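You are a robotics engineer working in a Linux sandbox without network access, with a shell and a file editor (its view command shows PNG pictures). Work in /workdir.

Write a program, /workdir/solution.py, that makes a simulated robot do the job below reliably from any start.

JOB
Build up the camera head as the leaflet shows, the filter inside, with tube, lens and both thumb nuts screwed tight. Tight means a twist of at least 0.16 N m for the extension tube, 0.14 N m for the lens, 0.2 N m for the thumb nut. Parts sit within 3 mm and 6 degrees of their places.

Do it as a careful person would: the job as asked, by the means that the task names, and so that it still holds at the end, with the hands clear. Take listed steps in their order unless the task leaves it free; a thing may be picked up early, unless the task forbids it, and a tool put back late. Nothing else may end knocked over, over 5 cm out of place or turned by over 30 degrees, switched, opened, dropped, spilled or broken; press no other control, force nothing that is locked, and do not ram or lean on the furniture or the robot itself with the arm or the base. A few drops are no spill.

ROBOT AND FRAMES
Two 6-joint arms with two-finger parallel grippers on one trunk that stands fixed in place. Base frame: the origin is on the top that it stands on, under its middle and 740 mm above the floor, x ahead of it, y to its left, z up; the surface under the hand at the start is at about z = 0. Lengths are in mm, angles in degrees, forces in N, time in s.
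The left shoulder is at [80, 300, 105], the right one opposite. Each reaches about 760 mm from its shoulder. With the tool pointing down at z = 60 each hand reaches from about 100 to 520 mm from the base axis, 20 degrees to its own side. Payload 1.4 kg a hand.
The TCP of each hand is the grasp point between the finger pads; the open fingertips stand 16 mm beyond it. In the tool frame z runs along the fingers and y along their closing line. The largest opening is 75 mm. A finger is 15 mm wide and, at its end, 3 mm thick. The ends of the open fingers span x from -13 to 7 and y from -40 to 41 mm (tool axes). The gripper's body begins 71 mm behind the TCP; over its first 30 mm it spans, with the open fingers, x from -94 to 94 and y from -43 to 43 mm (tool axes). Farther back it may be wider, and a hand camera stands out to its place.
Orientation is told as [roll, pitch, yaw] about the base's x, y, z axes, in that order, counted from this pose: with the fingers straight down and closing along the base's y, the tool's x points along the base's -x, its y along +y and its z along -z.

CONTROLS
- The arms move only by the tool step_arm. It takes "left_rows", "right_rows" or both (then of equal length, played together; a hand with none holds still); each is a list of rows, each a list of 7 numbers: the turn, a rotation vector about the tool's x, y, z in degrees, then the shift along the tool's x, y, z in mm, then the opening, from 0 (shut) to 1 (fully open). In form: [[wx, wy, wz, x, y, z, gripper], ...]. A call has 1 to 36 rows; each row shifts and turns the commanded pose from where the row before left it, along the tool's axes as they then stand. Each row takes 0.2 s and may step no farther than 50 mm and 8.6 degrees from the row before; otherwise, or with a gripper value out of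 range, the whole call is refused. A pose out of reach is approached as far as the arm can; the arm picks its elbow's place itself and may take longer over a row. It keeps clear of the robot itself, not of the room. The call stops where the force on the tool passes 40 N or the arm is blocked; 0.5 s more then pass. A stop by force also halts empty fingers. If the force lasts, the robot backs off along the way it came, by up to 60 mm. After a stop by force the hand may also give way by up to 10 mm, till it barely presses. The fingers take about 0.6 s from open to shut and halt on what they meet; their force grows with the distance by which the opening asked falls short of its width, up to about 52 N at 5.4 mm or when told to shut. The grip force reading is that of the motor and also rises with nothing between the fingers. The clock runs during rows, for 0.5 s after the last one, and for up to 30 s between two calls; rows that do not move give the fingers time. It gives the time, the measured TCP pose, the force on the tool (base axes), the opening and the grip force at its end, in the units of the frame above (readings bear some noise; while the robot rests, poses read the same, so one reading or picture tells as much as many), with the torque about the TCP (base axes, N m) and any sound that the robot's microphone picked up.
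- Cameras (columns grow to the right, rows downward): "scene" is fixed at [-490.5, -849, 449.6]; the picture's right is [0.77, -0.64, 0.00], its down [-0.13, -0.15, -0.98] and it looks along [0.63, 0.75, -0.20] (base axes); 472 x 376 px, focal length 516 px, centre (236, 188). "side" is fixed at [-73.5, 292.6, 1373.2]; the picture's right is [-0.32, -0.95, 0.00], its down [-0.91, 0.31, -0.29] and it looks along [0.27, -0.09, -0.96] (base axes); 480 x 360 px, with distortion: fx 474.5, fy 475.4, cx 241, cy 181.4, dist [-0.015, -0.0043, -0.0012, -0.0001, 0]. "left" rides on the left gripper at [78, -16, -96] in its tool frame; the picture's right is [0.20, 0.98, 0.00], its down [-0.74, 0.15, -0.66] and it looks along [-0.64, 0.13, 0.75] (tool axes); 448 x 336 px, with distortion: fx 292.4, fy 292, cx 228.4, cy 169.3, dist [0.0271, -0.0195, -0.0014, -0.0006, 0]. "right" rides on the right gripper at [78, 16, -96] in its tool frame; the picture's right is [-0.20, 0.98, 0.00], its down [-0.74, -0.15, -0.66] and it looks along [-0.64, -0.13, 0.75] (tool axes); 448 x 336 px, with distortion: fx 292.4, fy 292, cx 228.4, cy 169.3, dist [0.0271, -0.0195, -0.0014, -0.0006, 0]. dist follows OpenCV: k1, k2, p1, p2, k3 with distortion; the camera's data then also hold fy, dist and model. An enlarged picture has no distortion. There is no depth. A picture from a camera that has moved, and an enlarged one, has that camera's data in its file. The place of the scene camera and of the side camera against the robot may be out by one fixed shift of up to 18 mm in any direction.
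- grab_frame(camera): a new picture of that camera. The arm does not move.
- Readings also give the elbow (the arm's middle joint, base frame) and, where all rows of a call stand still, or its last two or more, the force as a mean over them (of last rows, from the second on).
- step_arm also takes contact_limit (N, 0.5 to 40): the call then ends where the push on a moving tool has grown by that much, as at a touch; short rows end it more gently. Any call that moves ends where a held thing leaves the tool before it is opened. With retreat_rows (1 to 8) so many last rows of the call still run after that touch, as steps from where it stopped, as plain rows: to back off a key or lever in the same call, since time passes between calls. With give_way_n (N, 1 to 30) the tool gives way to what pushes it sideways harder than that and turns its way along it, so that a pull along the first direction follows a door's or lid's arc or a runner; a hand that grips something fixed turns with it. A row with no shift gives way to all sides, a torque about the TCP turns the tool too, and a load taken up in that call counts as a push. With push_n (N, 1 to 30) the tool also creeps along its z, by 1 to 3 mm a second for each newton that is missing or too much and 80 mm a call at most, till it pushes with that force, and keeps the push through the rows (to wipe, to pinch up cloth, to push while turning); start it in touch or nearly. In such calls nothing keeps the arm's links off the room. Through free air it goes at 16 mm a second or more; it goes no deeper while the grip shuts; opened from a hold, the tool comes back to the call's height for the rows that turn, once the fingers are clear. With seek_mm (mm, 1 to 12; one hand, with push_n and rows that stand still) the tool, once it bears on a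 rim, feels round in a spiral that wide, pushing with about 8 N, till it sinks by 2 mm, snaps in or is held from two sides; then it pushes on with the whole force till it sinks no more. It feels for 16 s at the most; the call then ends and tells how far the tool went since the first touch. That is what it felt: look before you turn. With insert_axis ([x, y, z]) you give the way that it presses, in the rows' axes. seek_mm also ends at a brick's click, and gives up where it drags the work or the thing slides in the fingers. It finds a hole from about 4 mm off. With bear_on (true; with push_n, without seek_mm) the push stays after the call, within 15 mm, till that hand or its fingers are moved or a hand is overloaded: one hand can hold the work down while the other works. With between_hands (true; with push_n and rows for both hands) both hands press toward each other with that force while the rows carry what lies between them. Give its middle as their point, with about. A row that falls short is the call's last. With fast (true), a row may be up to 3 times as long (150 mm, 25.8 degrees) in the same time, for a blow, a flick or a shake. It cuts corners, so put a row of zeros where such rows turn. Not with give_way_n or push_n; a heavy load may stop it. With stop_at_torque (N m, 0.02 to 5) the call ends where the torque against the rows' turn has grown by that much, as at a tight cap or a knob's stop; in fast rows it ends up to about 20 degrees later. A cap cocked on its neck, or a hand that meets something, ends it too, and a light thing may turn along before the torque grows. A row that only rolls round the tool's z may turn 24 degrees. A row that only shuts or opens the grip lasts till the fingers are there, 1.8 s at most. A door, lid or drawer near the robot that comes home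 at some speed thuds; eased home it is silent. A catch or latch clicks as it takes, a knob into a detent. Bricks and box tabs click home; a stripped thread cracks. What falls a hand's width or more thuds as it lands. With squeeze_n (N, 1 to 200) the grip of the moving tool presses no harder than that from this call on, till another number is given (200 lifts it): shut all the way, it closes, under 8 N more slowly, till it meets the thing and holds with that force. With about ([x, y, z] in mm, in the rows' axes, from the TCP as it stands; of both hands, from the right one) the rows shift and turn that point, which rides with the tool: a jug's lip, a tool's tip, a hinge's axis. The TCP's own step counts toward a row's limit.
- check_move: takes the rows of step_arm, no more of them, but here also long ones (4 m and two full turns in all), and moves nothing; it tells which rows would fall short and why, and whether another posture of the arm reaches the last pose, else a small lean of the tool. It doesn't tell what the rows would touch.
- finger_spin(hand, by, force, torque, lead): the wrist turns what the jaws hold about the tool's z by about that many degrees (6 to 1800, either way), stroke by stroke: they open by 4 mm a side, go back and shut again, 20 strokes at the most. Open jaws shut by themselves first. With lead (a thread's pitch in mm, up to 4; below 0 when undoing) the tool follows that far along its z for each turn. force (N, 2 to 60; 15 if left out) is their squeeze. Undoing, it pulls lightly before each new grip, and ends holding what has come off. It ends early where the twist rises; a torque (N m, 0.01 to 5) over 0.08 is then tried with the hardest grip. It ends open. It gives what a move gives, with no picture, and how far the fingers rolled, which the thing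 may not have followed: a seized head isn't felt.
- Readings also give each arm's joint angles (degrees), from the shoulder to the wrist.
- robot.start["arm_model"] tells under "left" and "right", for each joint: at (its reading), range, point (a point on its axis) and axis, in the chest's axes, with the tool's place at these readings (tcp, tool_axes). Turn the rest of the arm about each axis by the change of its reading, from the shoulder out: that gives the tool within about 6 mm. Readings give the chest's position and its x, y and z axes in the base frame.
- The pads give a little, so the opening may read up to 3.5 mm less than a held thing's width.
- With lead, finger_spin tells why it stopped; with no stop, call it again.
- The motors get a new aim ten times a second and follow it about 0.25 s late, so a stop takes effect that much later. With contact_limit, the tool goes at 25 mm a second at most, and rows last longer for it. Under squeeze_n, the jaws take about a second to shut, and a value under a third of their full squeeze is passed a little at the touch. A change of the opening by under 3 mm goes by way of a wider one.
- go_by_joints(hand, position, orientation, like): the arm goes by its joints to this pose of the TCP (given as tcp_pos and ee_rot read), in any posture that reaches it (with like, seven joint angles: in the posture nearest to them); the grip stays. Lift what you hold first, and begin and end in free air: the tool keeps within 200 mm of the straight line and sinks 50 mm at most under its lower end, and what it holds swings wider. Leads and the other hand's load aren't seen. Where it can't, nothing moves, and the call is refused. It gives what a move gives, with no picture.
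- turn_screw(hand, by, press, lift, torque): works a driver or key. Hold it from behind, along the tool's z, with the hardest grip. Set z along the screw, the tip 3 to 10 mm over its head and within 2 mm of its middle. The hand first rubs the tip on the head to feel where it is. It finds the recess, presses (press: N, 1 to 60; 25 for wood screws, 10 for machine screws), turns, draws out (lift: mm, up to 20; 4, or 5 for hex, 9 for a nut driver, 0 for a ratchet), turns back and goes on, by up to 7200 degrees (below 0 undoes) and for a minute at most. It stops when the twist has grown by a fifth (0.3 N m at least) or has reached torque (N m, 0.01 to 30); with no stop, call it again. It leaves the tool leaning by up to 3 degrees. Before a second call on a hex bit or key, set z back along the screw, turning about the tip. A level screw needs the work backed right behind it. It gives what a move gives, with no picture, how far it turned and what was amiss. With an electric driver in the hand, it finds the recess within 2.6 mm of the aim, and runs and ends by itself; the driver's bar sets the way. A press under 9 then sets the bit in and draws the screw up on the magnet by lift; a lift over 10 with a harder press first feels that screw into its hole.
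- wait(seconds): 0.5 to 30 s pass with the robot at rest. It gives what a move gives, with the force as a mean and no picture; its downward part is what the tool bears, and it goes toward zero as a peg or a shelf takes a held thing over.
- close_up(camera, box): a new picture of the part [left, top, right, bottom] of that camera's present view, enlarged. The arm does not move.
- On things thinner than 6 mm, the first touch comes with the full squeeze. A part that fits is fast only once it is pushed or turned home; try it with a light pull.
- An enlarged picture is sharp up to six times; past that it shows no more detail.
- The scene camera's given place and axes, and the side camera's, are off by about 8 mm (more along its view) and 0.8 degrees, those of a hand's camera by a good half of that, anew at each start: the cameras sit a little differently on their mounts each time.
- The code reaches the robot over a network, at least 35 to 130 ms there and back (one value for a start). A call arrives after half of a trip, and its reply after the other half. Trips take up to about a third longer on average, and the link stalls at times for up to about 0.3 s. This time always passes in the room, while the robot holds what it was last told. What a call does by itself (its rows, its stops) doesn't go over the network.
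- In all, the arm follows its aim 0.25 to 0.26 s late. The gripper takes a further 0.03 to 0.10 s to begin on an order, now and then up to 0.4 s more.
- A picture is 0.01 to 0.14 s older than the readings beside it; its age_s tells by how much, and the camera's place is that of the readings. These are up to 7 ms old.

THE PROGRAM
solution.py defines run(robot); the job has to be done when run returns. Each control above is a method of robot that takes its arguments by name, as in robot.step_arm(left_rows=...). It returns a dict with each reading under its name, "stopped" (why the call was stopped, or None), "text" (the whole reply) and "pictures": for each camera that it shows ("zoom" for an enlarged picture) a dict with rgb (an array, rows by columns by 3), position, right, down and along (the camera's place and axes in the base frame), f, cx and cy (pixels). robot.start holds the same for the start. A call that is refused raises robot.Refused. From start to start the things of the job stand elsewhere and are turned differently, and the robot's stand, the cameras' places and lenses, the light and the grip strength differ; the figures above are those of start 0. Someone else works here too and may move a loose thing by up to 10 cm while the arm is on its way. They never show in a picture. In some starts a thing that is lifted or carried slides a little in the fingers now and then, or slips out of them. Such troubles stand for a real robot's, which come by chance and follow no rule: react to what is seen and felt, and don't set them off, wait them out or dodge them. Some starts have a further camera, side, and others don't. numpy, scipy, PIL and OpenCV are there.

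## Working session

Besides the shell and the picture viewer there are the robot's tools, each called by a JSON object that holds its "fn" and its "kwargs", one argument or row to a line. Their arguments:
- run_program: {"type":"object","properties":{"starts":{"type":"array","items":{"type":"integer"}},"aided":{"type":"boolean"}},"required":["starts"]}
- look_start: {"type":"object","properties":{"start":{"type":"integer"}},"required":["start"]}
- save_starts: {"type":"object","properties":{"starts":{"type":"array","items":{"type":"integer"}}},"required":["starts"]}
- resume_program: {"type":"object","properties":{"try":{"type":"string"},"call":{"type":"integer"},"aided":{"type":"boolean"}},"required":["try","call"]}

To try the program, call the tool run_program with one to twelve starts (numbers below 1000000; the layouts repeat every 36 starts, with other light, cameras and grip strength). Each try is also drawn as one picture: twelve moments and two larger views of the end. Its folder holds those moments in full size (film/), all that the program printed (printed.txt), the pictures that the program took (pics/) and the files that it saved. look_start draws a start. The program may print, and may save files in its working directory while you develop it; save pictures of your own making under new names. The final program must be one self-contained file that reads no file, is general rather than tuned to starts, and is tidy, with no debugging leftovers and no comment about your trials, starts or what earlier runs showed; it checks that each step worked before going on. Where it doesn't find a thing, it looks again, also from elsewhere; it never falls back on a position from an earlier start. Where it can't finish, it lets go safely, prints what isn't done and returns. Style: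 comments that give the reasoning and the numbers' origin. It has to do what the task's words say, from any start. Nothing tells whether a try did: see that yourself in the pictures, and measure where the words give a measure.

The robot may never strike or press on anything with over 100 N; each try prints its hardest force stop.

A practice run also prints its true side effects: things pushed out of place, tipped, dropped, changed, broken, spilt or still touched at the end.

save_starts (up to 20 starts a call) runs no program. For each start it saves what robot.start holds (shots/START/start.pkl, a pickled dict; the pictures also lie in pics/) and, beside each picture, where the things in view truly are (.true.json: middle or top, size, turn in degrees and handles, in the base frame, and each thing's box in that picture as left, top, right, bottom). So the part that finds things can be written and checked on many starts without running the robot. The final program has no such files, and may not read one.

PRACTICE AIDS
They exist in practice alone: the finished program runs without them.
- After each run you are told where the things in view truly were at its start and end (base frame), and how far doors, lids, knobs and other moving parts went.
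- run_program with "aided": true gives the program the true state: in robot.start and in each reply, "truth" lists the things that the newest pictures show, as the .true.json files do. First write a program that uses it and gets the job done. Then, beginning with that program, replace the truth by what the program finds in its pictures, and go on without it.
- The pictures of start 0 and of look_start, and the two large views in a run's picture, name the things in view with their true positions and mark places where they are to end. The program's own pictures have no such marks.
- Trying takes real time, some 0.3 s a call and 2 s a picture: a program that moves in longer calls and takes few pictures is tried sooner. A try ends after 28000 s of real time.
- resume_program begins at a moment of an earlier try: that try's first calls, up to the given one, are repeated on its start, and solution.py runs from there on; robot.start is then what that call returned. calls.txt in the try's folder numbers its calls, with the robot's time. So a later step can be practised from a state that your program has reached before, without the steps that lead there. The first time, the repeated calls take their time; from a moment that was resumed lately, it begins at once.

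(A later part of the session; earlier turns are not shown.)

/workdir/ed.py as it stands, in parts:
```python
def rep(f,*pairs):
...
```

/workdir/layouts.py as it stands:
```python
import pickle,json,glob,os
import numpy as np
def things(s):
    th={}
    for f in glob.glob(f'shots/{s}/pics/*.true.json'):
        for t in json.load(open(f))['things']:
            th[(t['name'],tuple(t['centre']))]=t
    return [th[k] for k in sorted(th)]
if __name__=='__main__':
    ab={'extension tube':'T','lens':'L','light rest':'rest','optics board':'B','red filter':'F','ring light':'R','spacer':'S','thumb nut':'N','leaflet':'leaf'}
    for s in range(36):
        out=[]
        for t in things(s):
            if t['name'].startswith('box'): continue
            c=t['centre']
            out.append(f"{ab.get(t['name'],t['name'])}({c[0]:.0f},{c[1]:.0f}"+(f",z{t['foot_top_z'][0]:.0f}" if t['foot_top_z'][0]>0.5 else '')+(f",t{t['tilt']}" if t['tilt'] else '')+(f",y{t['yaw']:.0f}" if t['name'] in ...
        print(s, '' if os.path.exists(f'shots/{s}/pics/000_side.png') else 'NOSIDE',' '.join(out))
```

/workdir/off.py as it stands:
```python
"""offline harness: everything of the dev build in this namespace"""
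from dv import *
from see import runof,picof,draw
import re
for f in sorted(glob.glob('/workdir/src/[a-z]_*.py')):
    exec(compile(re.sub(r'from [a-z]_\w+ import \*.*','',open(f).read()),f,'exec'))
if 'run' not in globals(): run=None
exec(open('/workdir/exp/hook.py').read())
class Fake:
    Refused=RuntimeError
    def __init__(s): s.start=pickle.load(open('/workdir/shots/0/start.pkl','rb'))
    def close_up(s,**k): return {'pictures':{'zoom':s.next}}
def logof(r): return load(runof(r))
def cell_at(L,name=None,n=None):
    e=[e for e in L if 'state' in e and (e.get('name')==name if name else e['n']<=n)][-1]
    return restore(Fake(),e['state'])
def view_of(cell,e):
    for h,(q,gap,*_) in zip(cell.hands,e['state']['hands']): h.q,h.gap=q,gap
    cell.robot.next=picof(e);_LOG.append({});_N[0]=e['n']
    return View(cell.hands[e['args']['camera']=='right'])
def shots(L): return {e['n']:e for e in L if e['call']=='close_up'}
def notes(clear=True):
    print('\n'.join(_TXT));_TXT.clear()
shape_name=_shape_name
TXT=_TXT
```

```bash
cd /workdir; cat src/h_work.py; cat exp/hook.py exp/none.py; cat nt; cat ed.py
```

```text
from g_plan import *  #DEV


# ----------------------------------------------------------------------------
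# Taking, carrying and fitting parts.
# ----------------------------------------------------------------------------
PAD_FRICTION = 0.47   # the jaws slip on a knurled rim at this times their squeeze times its diameter
TWIST_DOUBT = 0.26    # N m; the joints' friction adds up to about 0.15 to the twist that is read
HOME = 1.3            # a part seen lower than this over its place is down; heights are seen to about 0.6 mm


class Lost(Trouble):
    """A part is not where it was."""


def unspun(pose, like):
    """A round part's pose, turned about its own axis to be as near as can be to another."""
    return frame(turn_onto(like[:3, 2], pose[:3, 2]) @ like[:3, :3], pose[:3, 3])


def offset(part, seat, cell):
    """How far a part is from its seat, in the camera base's axes."""
    return (inv(cell.base.pose) @ part.pose)[:3, 3] - seat.pose[:3, 3]


def is_seated(part, seat, cell):
    """Whether a part is down in its place or, if it has a thread, on the start of that."""
    x, y, z = offset(part, seat, cell)
    return np.hypot(x, y) < 3 and z < (seat.inside + 0.5 if seat.twist else 2.2) and angle_between(part.pose[:3, 2], UP) < 5


def take(part, plan):
    hand, kind = plan.hand, part.kind

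    def look(doubt):
        before = part.pose
        if hidden_from(hand, hand.pose, part, part.pose) > 0.5:   # then the base, which hides it, has to guide the hand
            sight_base(hand)
        elif not sight_part(hand, part, doubt):
            raise Lost(f"the {kind.name} is not where it was")
        if kind is not RING_LIGHT:
            part.pose = unspun(part.pose, before)
        if angle_between(part.pose[:3, 2], UP) < 3:
            part.pose = turned_about(part.pose, turn_onto(part.pose[:3, 2], UP), apply(part.pose @ plan.grip, PAD))
        return part.pose @ plan.grip

    hand.other.park()
    hand.opening = WIDEST
    hand.travel(hand.postures(shifted(part.pose @ plan.grip, plan.hover * UP)))
    tool = look(15)
    above = min(apply(part.pose, kind.shape.corners)[:, 2].max() + 10 - apply(tool, PAD)[2], plan.hover)
    hand.opening = plan.opening
    hand.line(shifted(tool, above * UP), 2 * GENTLE)
    tool = look(4)
    hand.settle(shifted(tool, above * UP), PAD, 1.5, 2.5)
    hand.line(shifted(tool, UP), GENTLE)
    tool = look(3)
    hand.settle(tool, PAD, 0.8, 0.8)
    hand.set_jaws(0)
    if abs(hand.gap + 1 - kind.width) > 3.5:
        raise Trouble(f"the jaws did not shut squarely on the {kind.name}")
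    hand.load, hand.origin = part, (shifted(hand.pose, plan.aside + plan.hover * UP), plan.hover, lowest(part))
    hand.belief.restart("held", inv(plan.grip), [2, 2, 2, 1.5, 1.5, 1.5])
    if plan.aside.any():
        hand.glide(hand.postures(shifted(tool, np.array([8 * UP, 12 * UP + plan.aside]))), GENTLE)
    hand.line(shifted(tool, plan.aside + plan.hover * UP), 2 * GENTLE)


def sight_load(hand, tipped=False):
    """Learns how the load sits in the fingers. With tipped, it may have swung far since it was last seen.

    Between flat pads it can only slide along them and tip about the closing line.
    """
    part, belief, found = hand.load, hand.belief, []
    before, doubt = belief.pose("held"), 8 if tipped else 3
    view = View(hand, apply(part.pose, part.shape.corners), doubt + 2)
    for tip in range(-48, 49, 12) if tipped else [0]:
        poses = [hand.pose @ turned_about(before, about(1, tip + more), PAD) for more in (0, -4, 4)]
        fit = view.measure(part, doubt, poses)
        held = belief.pose((hand.name, "mount")) @ fit.pose
        between = abs(apply(held, part.shape.middle)[1]) < 3.5 and abs(held[1, 2]) < np.sin(np.radians(5))
        if between and convincing(view, part.kind, fit):
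            found.append((fit.merit * (1 - abs(tip) / 300), held))
    if not found:
        if tipped:
            raise Trouble(f"the {part.kind.name} does not show in the fingers")
        return sight_load(hand, True)
    held = max(found, key=lambda item: item[0])[1]
    note('held moved', difference(unspun(held, before), before))  #DEV
    belief.restart("held", held if part.kind is RING_LIGHT else unspun(held, before), [0] * 6)
    hand.cell.refresh()


def put(part, plan):
    """Carries a held part to its seat, lowers it there and lets go."""
    hand, seat, cell, belief = plan.hand, plan.seat, plan.hand.cell, plan.hand.belief

    def tool_at(lift):
        held, goal = belief.pose("held"), cell.base.pose @ seat.pose
        if part.kind is not RING_LIGHT:
            goal = unspun(goal, plan.end @ held)
        elif goal[:3, 0] @ (plan.end @ held)[:3, 0] < 0:
            goal = goal @ frame(about(2, 180))
        return shifted(goal, lift * UP) @ inv(held)

    def underside():
        return belief.pose("held")[:3, 3]

    def height():
        return offset(part, seat, cell)[2]

    def line_up():
        for _ in range(4):
            hand.settle(tool_at(seat.entry + 2.5), underside(), 0.4)
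            sight_base(hand)
            sight_load(hand)
            note('OFFER', offset(part, seat, cell) - seat.entry * UP, 'askew', difference(tool_at(0), hand.pose)[:3])  #DEV
            if np.hypot(*offset(part, seat, cell)[:2]) < 0.7 and height() < seat.entry + 4:
                break

    def lower():
        """The arm gives by about 1 mm a newton, so short steps are gentle."""
        stalls = 0
        while stalls < (2 if height() > seat.rest + 0.8 else 1) and height() > seat.rest - 1.5:
            before = height()
            if seat.rest + 7 < before < seat.entry - 3:
                hand.line(tool_at(max(before - min(seat.entry - before + 4, 20), seat.rest + 2)), GENTLE)
            else:
                hand.inch(underside(), -(4 + 1.5 * stalls) * UP, learning=0)
            stalls = 0 if height() < before - 0.5 else stalls + 1
            note('LOWER', offset(part, seat, cell), cell.last[hand.name + '_force'])  #DEV

    def feel_round():
        """Slides the part to and fro over the middle of its seat, each time another way and farther, till it sinks."""
        for k in range(14):
            goal = (cell.base.pose @ seat.pose)[:3, 3] + about(2, 150 * k)[:, 0] * (0.5 + 0.12 * k) * (k > 0)
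            hand.inch(underside(), np.r_[(goal - part.pose[:3, 3])[:2], -3], learning=0)
            note('FELT', offset(part, seat, cell))  #DEV
            if height() < seat.inside:
                break

    hand.travel(hand.postures(tool_at(seat.entry + 20)))
    if seat.entry:
        sight_base(hand)
    sight_load(hand, tipped=True)
    if ease_at(hand, part, seat, tool_at(0)) < -1:   # it has shifted in the fingers: come from another side
        spins = np.array([0, 180]) if part.kind is RING_LIGHT else SPINS
        ends = cell.base.pose @ seat.pose @ frame(about(2, spins)) @ inv(belief.pose("held"))
        worth = ease_at(hand, part, seat, ends)
        note('SHIFTED', worth.max())  #DEV
        if worth.max() < -1:
            raise Trouble(f"the {part.kind.name} has shifted too far in the fingers")
        plan.end = ends[worth.argmax()]
        hand.travel(hand.postures(tool_at(seat.entry + 20)))
    for _ in range(3):
        hand.line(tool_at(seat.entry + 4), GENTLE)
        if seat.entry:
            line_up()
        checkpoint('offered ' + part.kind.name)  #DEV
        lower()
        if height() > seat.inside:
            feel_round()
            lower()
        sight_load(hand)
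        note('DOWN', offset(part, seat, cell), 'toward camera', (part.pose[:3, 3] - (cell.base.pose @ seat.pose)[:3, 3])[:2] @ unit(hand.pose[:2, 0]))  #DEV
        if height() < seat.inside:
            break
    else:
        raise Trouble(f"the {part.kind.name} does not go in")
    let_go(hand)


def put_back(hand):
    """Sets the load down where it was taken."""
    lifted, hover, floor = hand.origin
    height = hand.pose[2, 3]
    withdraw(hand, 10)
    if hand.pose[2, 3] > height + 3:   # else it has caught on its thread, and stays there
        withdraw(hand, STUD_TOP + 15 - lowest(hand.load))
        hand.travel(hand.postures(lifted))
        hand.line(shifted(lifted, -min(lowest(hand.load) - floor, hover) * UP), GENTLE)
    let_go(hand)


def let_go(hand):
    hand.play([hand.q])   # takes the push off
    part, hand.load = hand.load, None
    hand.set_jaws(part.kind.width + LOOSE)


def withdraw(hand, lift=HOVER):
    """Straight up, as far as the wrist allows."""
    path = hand.postures(np.array([shifted(hand.pose, z * UP) for z in np.arange(4, max(lift, 4) + 1, 4)]))
    path = path[np.cumprod(hand.margin(path) > 0) > 0]
    if len(path):
        hand.glide(path, 2 * GENTLE)


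class Screwing:
    """Turns a part down its thread with strokes of the whole arm, as the leaning wrist can't roll about the thread's axis."""

    def __init__(self, cell, part, seat):
        self.cell, self.part, self.seat, self.kind = cell, part, seat, part.kind
        options = [(*plan_strokes(hand, part, seat), hand) for hand in cell.hands]
        worth, self.lean, self.spins, self.hand = max(options, key=lambda option: option[0])
        if not worth:
            raise HemmedIn(f"no hand has room to turn the {self.kind.name}")
        self.middle, self.height = np.median(self.spins), seat.rest
        note('STROKES', self.hand.name, self.lean, self.spins[0], self.spins[-1])  #DEV

    def tools(self, spins, lift=0.0):
        at_seat = self.cell.base.pose @ self.seat.pose @ grip(self.kind.grip_height, spins, self.lean)
        return shifted(at_seat, (self.height + lift) * UP)

    @property
    def spin(self):
        return self.middle + wrap(heading((inv(self.cell.base.pose) @ self.hand.pose)[:3, 1]) - 90 - self.middle)

    def look(self):
        if not (sight_part(self.hand, self.part, 3) and is_seated(self.part, self.seat, self.cell)):
            return False
        self.height = np.clip(offset(self.part, self.seat, self.cell)[2], 0, self.seat.rest + 1)
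        note('HEIGHT', offset(self.part, self.seat, self.cell))  #DEV
        return True

    def swing_to(self, spin):
        """Round the part with open jaws."""
        self.hand.opening, self.hand.squeeze = self.kind.width + LOOSE, FIRM
        spins = np.linspace(self.spin, spin, int(abs(spin - self.spin) / 7.5) + 2)[1:]
        self.hand.play(self.hand.postures(self.tools(spins)), jaws_first=True)

    def turn(self, spins, slip, **stop):
        """Through these spins, with a grip that slips at that twist."""
        hand = self.hand
        shutting, hand.opening, hand.squeeze = hand.opening > 0, 0, slip / (PAD_FRICTION * self.kind.width / 1000)
        return hand.play(hand.postures(self.tools(spins, -0.5)), jaws_first=shutting, **stop)

    def run_down(self):
        """Light strokes till the part meets its shoulder. A thread that binds higher up is turned back and started anew."""
        hand, binds = self.hand, 0
        for count in range(int((self.seat.rest / 0.75 + 3) * 360 / np.ptp(self.spins))):   # no pitch is under 0.75 mm
            self.swing_to(self.spins[0])
            stopped = self.turn(self.spins[1:], 0.3, stop_at_torque=0.08)["stopped"]
            note('STROKE', self.spins[0] - self.spin, self.cell.last[hand.name + "_torque"][2], hand.gap)  #DEV
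            if abs(hand.gap + 1 - self.kind.width) > 3.5:
                raise Trouble(f"the jaws did not shut squarely on the {self.kind.name}")
            if stopped or count % 3 == 2:
                hand.set_jaws(self.kind.width + LOOSE)
                if binds:
                    sight_base(hand)
                self.look()
            if stopped:
                hand.synchronise()
                if self.height < HOME:
                    return
                binds += 1
                if binds % 2 == 0:
                    self.swing_to(self.spins[-1])
                    self.turn(self.spins[-2::-1], 0.3)
        raise Trouble(f"the {self.kind.name} does not run down its thread")

    def tighten(self):
        """One slow stroke; whether the part got tight in it.

        From the shoulder on, the twist climbs over some 30 degrees. It is read at rest, and has to be there twice.
        """
        reached = 0
        self.swing_to(min(self.middle + 32, self.spins[0]))
        for spin in np.arange(self.spin - 4, max(self.middle - 32, self.spins[-1]), -4):
            twist = self.turn(np.array([spin]), 0.65)[self.hand.name + "_torque"][2]
            note('TIGHTEN', self.spin, twist, self.hand.gap)  #DEV
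            reached += twist > self.seat.twist + TWIST_DOUBT
            if reached == 2:
                break
        self.hand.opening, self.hand.squeeze = self.kind.width + LOOSE, FIRM
        self.hand.play([self.hand.q])   # takes the twist off
        return reached == 2

    def run(self):
        hand = self.hand
        hand.opening = self.kind.width + LOOSE
        hand.travel(hand.postures(self.tools(self.middle, HOVER)))
        sight_base(hand)
        if not self.look():
            raise Lost(f"the {self.kind.name} is not on its thread")
        hand.line(self.tools(self.middle), 2 * GENTLE)
        sight_base(hand)
        try:
            for _ in range(5):
                self.run_down()
                checkpoint('snug ' + self.kind.name)  #DEV
                if self.tighten():
                    break
            else:
                raise Trouble(f"the {self.kind.name} does not get tight")
        finally:
            self.swing_to(self.middle)   # the way out is free here
        sight_base(hand)
        if not self.look() or self.height > 1.5 * HOME:
            raise Trouble(f"the {self.kind.name} does not show on its shoulder")
        withdraw(hand)
# ---- development hook: records calls, fits and notes
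import pickle as _pickle, time as _time, traceback as _tb
np.set_printoptions(precision=2,suppress=True,linewidth=200)
_LOG=[];_TXT=[];_N=[0];_CLOCK=[0];_CELL=[]
def _shape_name(s):
    return next((k for k,v in globals().items() if v is s and k.isupper()),'fingers')
def note(*a):
    _TXT.append(f'[{_N[0]} {_CLOCK[0]:.0f}s] '+' '.join(f'{x:.2f}' if isinstance(x,(float,np.floating)) else str(x) for x in a))
class _Rec:
    def __init__(s,robot): s._r=robot; s.start=robot.start; s.Refused=robot.Refused
    def __getattr__(s,name):
        def f(**k):
            try: r=getattr(s._r,name)(**k)
            except s.Refused as e: note('REFUSED',name,e); raise
            _N[0]+=1;_CLOCK[0]=r.get('clock',_CLOCK[0])
            d={a:b for a,b in r.items() if a!='pictures'}
            d['pictures']={c:{a:b for a,b in p.items() if a!='rgb'}|{'jpg':cv2.imencode('.jpg',np.asarray(p['rgb'])[...,::-1],[cv2.IMWRITE_JPEG_QUALITY,97,cv2.IMWRITE_JPEG_SAMPLING_FACTOR,cv2.IMWRITE_JPEG_SAMPLING_FACTOR_444])[1]} for c,p in r.get('pictures',{}).items()}
            _LOG.append(dict(n=_N[0],call=name,args=k,reply=d))
            if r.get('stopped'): note('STOPPED',r['stopped'])
            for line in r.get('text','').splitlines():
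                if any(w in line.lower() for w in ('sound','heard','thud','crack','click','out of reach')): note('SOUND',line[:200])
            return r
        return f
def _wrap(cls,name,after):
    old=getattr(cls,name)
    def f(self,*a,**k):
        r=old(self,*a,**k); after(self,r,*a,**k); return r
    setattr(cls,name,f)
def _state(cell):
    b=cell.belief
    return dict(x=b.x.copy(),nominal=dict(b.nominal),things=[(_shape_name(t.shape),t.pose,t.kind and t.kind.name,t.on_base) for t in cell.things],hands=[(h.q,h.gap,h.aim,h.opening,cell.things.index(h.load) if h.load else None) for h in cell.hands])
def _view(self,r,*a,**k):
    self.n=_N[0]; _LOG[-1].update(camera=self.camera,state=_state(self.hand.cell),fits=[]); self.entry=_LOG[-1]
def _measure(self,fit,thing,*a,**k):
    P=self.camera@fit.pose
    self.entry['fits'].append((_shape_name(thing.shape),fit.pose,fit.score,fit.count,fit.information))
    note('   fit',self.n,self.hand.name,_shape_name(thing.shape),fit.score,fit.count,'at',P[:3,3].round(1),'tilt',angle_between(P[:3,2],UP),'moved',(P[:3,3]-thing.pose[:3,3]).round(1))
_wrap(View,'__init__',_view);_wrap(View,'measure',_measure)
_wrap(Belief,'learn',lambda s,r,*a,**k: _TXT.__setitem__(-1,_TXT[-1]+f' | learn {r} chi {s.last_surprise:.0f}') if _TXT else None)
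_wrap(Cell,'__init__',lambda s,r,*a: _CELL.append(s))
def checkpoint(name):
    c=_CELL[-1]; _LOG.append(dict(n=_N[0],call='checkpoint',name=name,state=_state(c)|dict(cov=c.belief.covariance.copy()))); note('CHECKPOINT',name)
def restore(robot,state):
    cell=Cell(robot);b=cell.belief;b.x=state['x'].copy();b.nominal=dict(state['nominal'])
    if 'cov' in state: b.covariance=state['cov'].copy()
    kinds={k.name:k for k in globals().values() if isinstance(k,Kind)}
    cell.things=[]
    for name,pose,kind,on in state['things']:
        t=Thing(globals().get(name,POLE),pose,kinds.get(kind));t.on_base=on;cell.things.append(t)
        if name=='BASE': cell.base=t
    for h,(q,gap,aim,op,load) in zip(cell.hands,state['hands']):
        h.q,h.gap,h.aim,h.opening,h.load=q,gap,aim,op,(cell.things[load] if load is not None else None)
    return cell
def resume(robot,run,name):
    e=[e for e in _pickle.load(open(f'/workdir/runs/{run}/log.pkl','rb')) if e['call']=='checkpoint' and e['name']==name][-1]
    _N[0]=e['n'];return restore(robot,e['state'])
_run=run
def run(robot):
    t=_time.time();c=_time.process_time();note('begin')
    try: _run(_Rec(robot))
    except Exception: note(_tb.format_exc()); print(_tb.format_exc()[-900:])
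    note('end real',_time.time()-t,'cpu',_time.process_time()-c); print(_TXT[-1])
    _pickle.dump(_LOG,open('log.pkl','wb')); open('notes.txt','w').write('\n'.join(_TXT)+'\n')

#!/bin/bash
# nt run pattern count : notes from the first match on, shortened
grep -m1 -A${3:-60} -E "$2" /workdir/runs/$1/notes.txt | sed -E 's/^\[([0-9]+) [0-9]+s\] */\1 /; s/fit [0-9]+ (l|r)[a-z]+ /\1 /; s/ +/ /g; s/\[ /[/g; s/ \]/]/g; s/\| learn True chi/c/; s/\| learn False chi/REFUSED c/; s/np.float64//g' | cut -c1-${4:-170}
def rep(f,*pairs):
    p=f if '/' in f else __import__('glob').glob(f'/workdir/src/{f}_*.py')[0]
    s=open(p).read()
    for a,b in zip(pairs[::2],pairs[1::2]):
        if isinstance(a,tuple):
            assert s.count(a[0])==1,(s.count(a[0]),a[0]); i=s.index(a[0]); j=s.index(a[1],i+1) if a[1] else len(s); s=s[:i]+b+s[j:]
        else:
            assert s.count(a)==1,(s.count(a),a); s=s.replace(a,b)
    open(p,'w').write(s)
```

```bash
cd /workdir; python3 - <<'E'
from ed import rep
rep('f','best, best_merit = None, 4','best, best_merit = None, 0 if kind else 4   # a part gets a closer look afterwards')
E
cp -r src bak_src_4; (python3 dry.py 1 $(seq 0 17) > /tmp/d1.txt 2>&1 &) ; timeout 570 python3 dry.py 1 $(seq 18 35) > /tmp/d2.txt 2>&1; cat /tmp/d1.txt /tmp/d2.txt
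```

```text
Traceback (most recent call last):
  File "/workdir/dry.py", line 38, in <module>
    cell=make(s,np.random.default_rng([s,int(a[0])]),'-m' in sys.argv);job=Job.__new__(Job);job.cell=cell;out=[];t=time.time()
  File "/workdir/dry.py", line 13, in make
    c=np.array(t['centre']);sh={'leaflet':LEAFLET,'light rest':REST,'optics board':BOARD,'box of nitrile gloves':CARTON}.get(t['name'])
                                                                                                                 ^^^^^^
NameError: name 'CARTON' is not defined
Traceback (most recent call last):
  File "/workdir/dry.py", line 38, in <module>
    cell=make(s,np.random.default_rng([s,int(a[0])]),'-m' in sys.argv);job=Job.__new__(Job);job.cell=cell;out=[];t=time.time()
  File "/workdir/dry.py", line 13, in make
    c=np.array(t['centre']);sh={'leaflet':LEAFLET,'light rest':REST,'optics board':BOARD,'box of nitrile gloves':CARTON}.get(t['name'])
                                                                                                                 ^^^^^^
NameError: name 'CARTON' is not defined
```

```bash
cd /workdir; sed -i "s/,'box of nitrile gloves':CARTON//" dry.py; python3 - <<'E'
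from layouts import things
import numpy as np
names={}
for s in range(36):
    for t in things(s):
        names.setdefault(t['name'],[]).append((s,np.round(t['centre']).astype(int).tolist()))
for k,v in names.items():
    if k not in ('extension tube','lens','red filter','ring light','spacer','thumb nut','leaflet','light rest','optics board','camera base'): print(k,len(v),v)
E
(python3 dry.py 1 $(seq 0 17) > /tmp/d1.txt 2>&1 &) ; timeout 560 python3 dry.py 1 $(seq 18 35) > /tmp/d2.txt 2>&1; cat /tmp/d1.txt /tmp/d2.txt
```

```text
box of nitrile gloves 27 [(1, [690, 380, 33]), (2, [690, 480, 33]), (3, [690, 580, 33]), (4, [640, 430, 33]), (5, [690, 580, 33]), (6, [640, 530, 33]), (7, [690, 480, 33]), (9, [690, 480, 33]), (10, [690, 480, 33]), (12, [690, 580, 33]), (13, [640, 530, 33]), (14, [690, 480, 33]), (15, [640, 630, 33]), (16, [640, 630, 33]), (18, [690, 480, 33]), (19, [590, 580, 33]), (20, [590, 680, 33]), (21, [690, 380, 33]), (22, [690, 480, 33]), (25, [690, 380, 33]), (26, [640, 430, 33]), (27, [690, 480, 33]), (29, [690, 480, 33]), (31, [640, 630, 33]), (32, [640, 530, 33]), (33, [690, 380, 33]), (34, [690, 480, 33])]
Traceback (most recent call last):
  File "/workdir/dry.py", line 38, in <module>
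    cell=make(s,np.random.default_rng([s,int(a[0])]),'-m' in sys.argv);job=Job.__new__(Job);job.cell=cell;out=[];t=time.time()
  File "/workdir/dry.py", line 20, in make
    K={k.name:k for k in KINDS.values()};cell.things[4:]=[Thing(globals()[n],p,K.get(k)) for n,p,k in F[1:]]
                                                                ~~~~~~~~~^^^
KeyError: 'CARTON'
Traceback (most recent call last):
  File "/workdir/dry.py", line 38, in <module>
    cell=make(s,np.random.default_rng([s,int(a[0])]),'-m' in sys.argv);job=Job.__new__(Job);job.cell=cell;out=[];t=time.time()
  File "/workdir/dry.py", line 20, in make
    K={k.name:k for k in KINDS.values()};cell.things[4:]=[Thing(globals()[n],p,K.get(k)) for n,p,k in F[1:]]
                                                                ~~~~~~~~~^^^
KeyError: 'CARTON'
```

```bash
cd /workdir; sed -i "s/for n,p,k in F\[1:\]\]/for n,p,k in F[1:] if n!='CARTON']/" dry.py
(python3 dry.py 1 $(seq 0 17) > /tmp/d1.txt 2>&1 &) ; timeout 570 python3 dry.py 1 $(seq 18 35) > /tmp/d2.txt 2>&1; cat /tmp/d1.txt /tmp/d2.txt
```

```text
0 28s filL5:2.5 tubL-5:2.9 [25,72] lenL15:2.9 spaL-35:2.2~12 spaL25:2.6 ligL25:2.3 nutL35:2.8 nutL20:2.9
1 27s filR20:2.4 tubR-10:2.8 [25,72] lenR10:2.9 spaR25:2.6 spaR25:2.6 ligR25:2.8 nutR-25:2.8 nutR20:2.9
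2 47s filR-5:2.0~6 tubR10:2.9 [25,72] lenL20:2.9 spaR25:2.6 spaL25:2.6 ligR20:2.8 nutR20:2.9 nutR25:2.8
3 34s filL-0:2.6 tubL10:2.9 [25,72] lenL20:2.9 spaR25:2.6 spaL25:2.6 ligL25:2.8 nutR20:2.9 nutR30:2.8
4 34s filL15:2.5 tubR5:2.9 [25,72] lenR10:2.9 spaR25:2.6 spaL25:2.6 ligR45:2.6 nutR-20:2.5 nutR20:2.9
5 34s filL-0:2.6 tubL25:2.7 [25,72] lenL10:2.9 spaL25:2.6 spaL25:2.6 ligR40:2.7 nutL20:2.8 nutL15:2.9
6 34s filR-0:2.5 tubL10:2.7 [25,72] lenL15:2.9 spaR25:2.6 spaL25:2.6 ligR25:2.8 nutR20:2.9 nutR25:2.8
7 31s filR15:2.4 tubR15:2.8 [25,72] lenR15:2.9 spaR25:2.6 spaL-45:2.5 ligR40:2.6 nutR20:2.9 nutR25:2.8
8 25s filL-0:2.6 tubL-5:2.9 [25,72] lenL10:2.9 spaL25:2.6 spaL20:2.7 ligL30:2.8 nutL25:2.8 nutL-30:2.8
9 32s filL15:2.5 tubR10:2.9 [25,72] lenL30:2.8~6 spaL35:2.6 spaL25:2.6 ligR30:2.8 nutR20:2.9 nutL20:2.8
10 29s filR-10:2.1 tubL15:2.8 [25,72] lenR10:2.9 spaR25:2.6 spaL25:2.6 ligR30:2.8 nutR-25:2.6 nutR25:2.8
11 25s filL5:2.5 tubL-0:3.0 [20,56] lenL10:2.9 spaL20:2.7 spaL20:2.7 ligL30:2.6 nutL15:2.9 nutL15:2.9
12 28s filL20:2.1 tubL10:2.9 [25,72] lenL10:2.9 spaL25:2.6 spaL25:2.6 ligR35:2.6~18 nutR20:2.8 nutL20:2.9
13 36s filL-5:2.5 tubL10:2.9 [25,72] lenL10:2.9 spaL25:2.6 spaL20:2.6 ligR-20:2.7 nutR-30:2.3~6 nutL25:2.8
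14 27s filL15:2.5 tubL20:2.8 [25,72] lenL20:2.9 spaR25:2.6 spaR25:2.6 ligR30:2.8 nutR15:2.9 nutR20:2.8
15 42s filL-20:1.8> filL5:2.6 tubL5:2.9 [25,72] lenL10:2.9 spaL30:2.5 spaL20:2.6 ligR35:2.7~36 nutL20:2.9 nutR40:2.7
16 39s filL-0:2.6 tubL25:2.8 [25,72] lenL80:2.0 spaL25:2.6 spaL20:2.7 ligL20:2.8 nutL-25:2.8 nutL20:2.9
18 34s filL20:2.4 tubR10:2.9 [25,72] lenL20:2.9 spaR25:2.6 spaL25:2.6 ligR30:2.8 nutL-30:2.0 nutR20:2.8
19 38s filL-0:2.6 tubL5:2.9 [25,72] lenL10:2.9 spaR25:2.6 spaL30:2.6 ligR30:2.6 nutR15:2.9 nutL20:2.8
20 41s filL-25:1.5> filL-0:2.6 tubL15:2.9 [25,72] lenL-10:2.9 spaL20:2.7 spaL25:2.6 ligL-15:2.8 nutL10:2.8 nutL15:2.9
21 34s filR-0:2.5 tubR-0:3.0 [25,72] lenR10:2.9 spaR-40:2.0 spaR25:2.6 ligR20:2.5 nutR-35:2.7 nutR20:2.9
22 37s filL15:2.5 tubR10:2.9 [25,72] lenR10:2.9 spaR25:2.6 spaL25:2.6 ligR20:2.7 nutR15:2.9 nutR20:2.8
23 34s filL5:2.6 tubL5:2.9 [25,72] lenL15:2.9 spaL25:2.6 spaL20:2.7 ligL30:2.8 nutL20:2.9 nutL15:2.9
24 28s filL-0:2.6 tubL-0:3.0 [20,56] lenL10:2.9 spaL25:2.6 spaL20:2.7 ligL35:2.7 nutL15:2.9 nutL15:2.9
25 51s filL-0:2.0> filR-0:2.6 tubR-0:3.0 [25,72] lenR25:2.8 spaR20:2.7 spaR25:2.6 ligR25:2.8 nutR15:2.9 nutL35:2.6
26 34s filR-0:2.6 tubR-0:3.0 [25,72] lenL35:2.8~18 spaR-40:2.5 spaL25:2.6 ligL45:2.2 nutR15:2.9 nutR15:2.9
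27 31s filR-5:2.5 tubR15:2.9 [25,72] lenL20:2.9 spaL40:2.5 spaR25:2.6 ligR20:2.7 nutR15:2.9 nutR20:2.8
28 42s filL30:2.0> filL-0:2.6 tubL-0:3.0 [20,56] lenL-0:2.9 spaL25:2.6 spaL45:2.4 ligL-10:2.2 nutL15:2.9 nutL15:2.9
29 48s filL40:1.9> filR10:2.5 tubL20:2.8 [25,72] lenL20:2.9 spaR25:2.6 spaL30:2.6 ligR20:2.7 nutR20:2.9 nutL40:2.7
30 31s filL-0:2.6 tubL20:2.8 [25,72] lenL10:2.9 spaL45:2.5 spaL25:2.6 ligR30:2.8 nutR45:2.6 nutL35:2.8
31 35s filL-0:2.6 tubL5:2.9 [25,72] lenL10:2.9 spaL-45:2.5 spaL-35:1.2 ligL25:2.8 nutL20:2.9 nutL20:2.9
32 38s filR5:1.6~6 tubR15:2.8 [25,72] lenR15:2.9 spaR25:2.6 spaL20:2.6 ligR25:2.8 nutR15:2.9 nutR25:2.8
```

```bash
cd /workdir; tail -2 /tmp/d1.txt; timeout 300 python3 dry.py 1 33 34 35; python3 build.py exp/none.py
```

```text
16 39s filL-0:2.6 tubL25:2.8 [25,72] lenL80:2.0 spaL25:2.6 spaL20:2.7 ligL20:2.8 nutL-25:2.8 nutL20:2.9
17 40s filL10:2.5 tubL-0:3.0 [25,68] lenL5:2.9 spaL20:2.6 spaL20:2.7 ligR45:1.4>~36 ligL-25:2.8 nutL15:2.9 nutL25:2.8
33 38s filL5:2.0> filR-0:2.6 tubR-0:2.9~6 [25,72] lenL30:2.8 spaR20:2.7 spaR25:2.6 ligR-30:2.8 nutR-25:2.8 nutR20:2.9
34 21s filL15:2.5 tubR10:2.9 [25,72] lenL20:2.9 spaR25:2.6 spaL25:2.6 ligR25:2.8 nutR35:2.8 nutR-35:2.5
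35 18s filL-0:2.6 tubL-0:3.0 [20,56] lenL-0:2.9~12 spaL25:2.6 spaL25:2.6 ligL25:2.7 nutL15:2.9 nutL20:2.9
1986 lines
```

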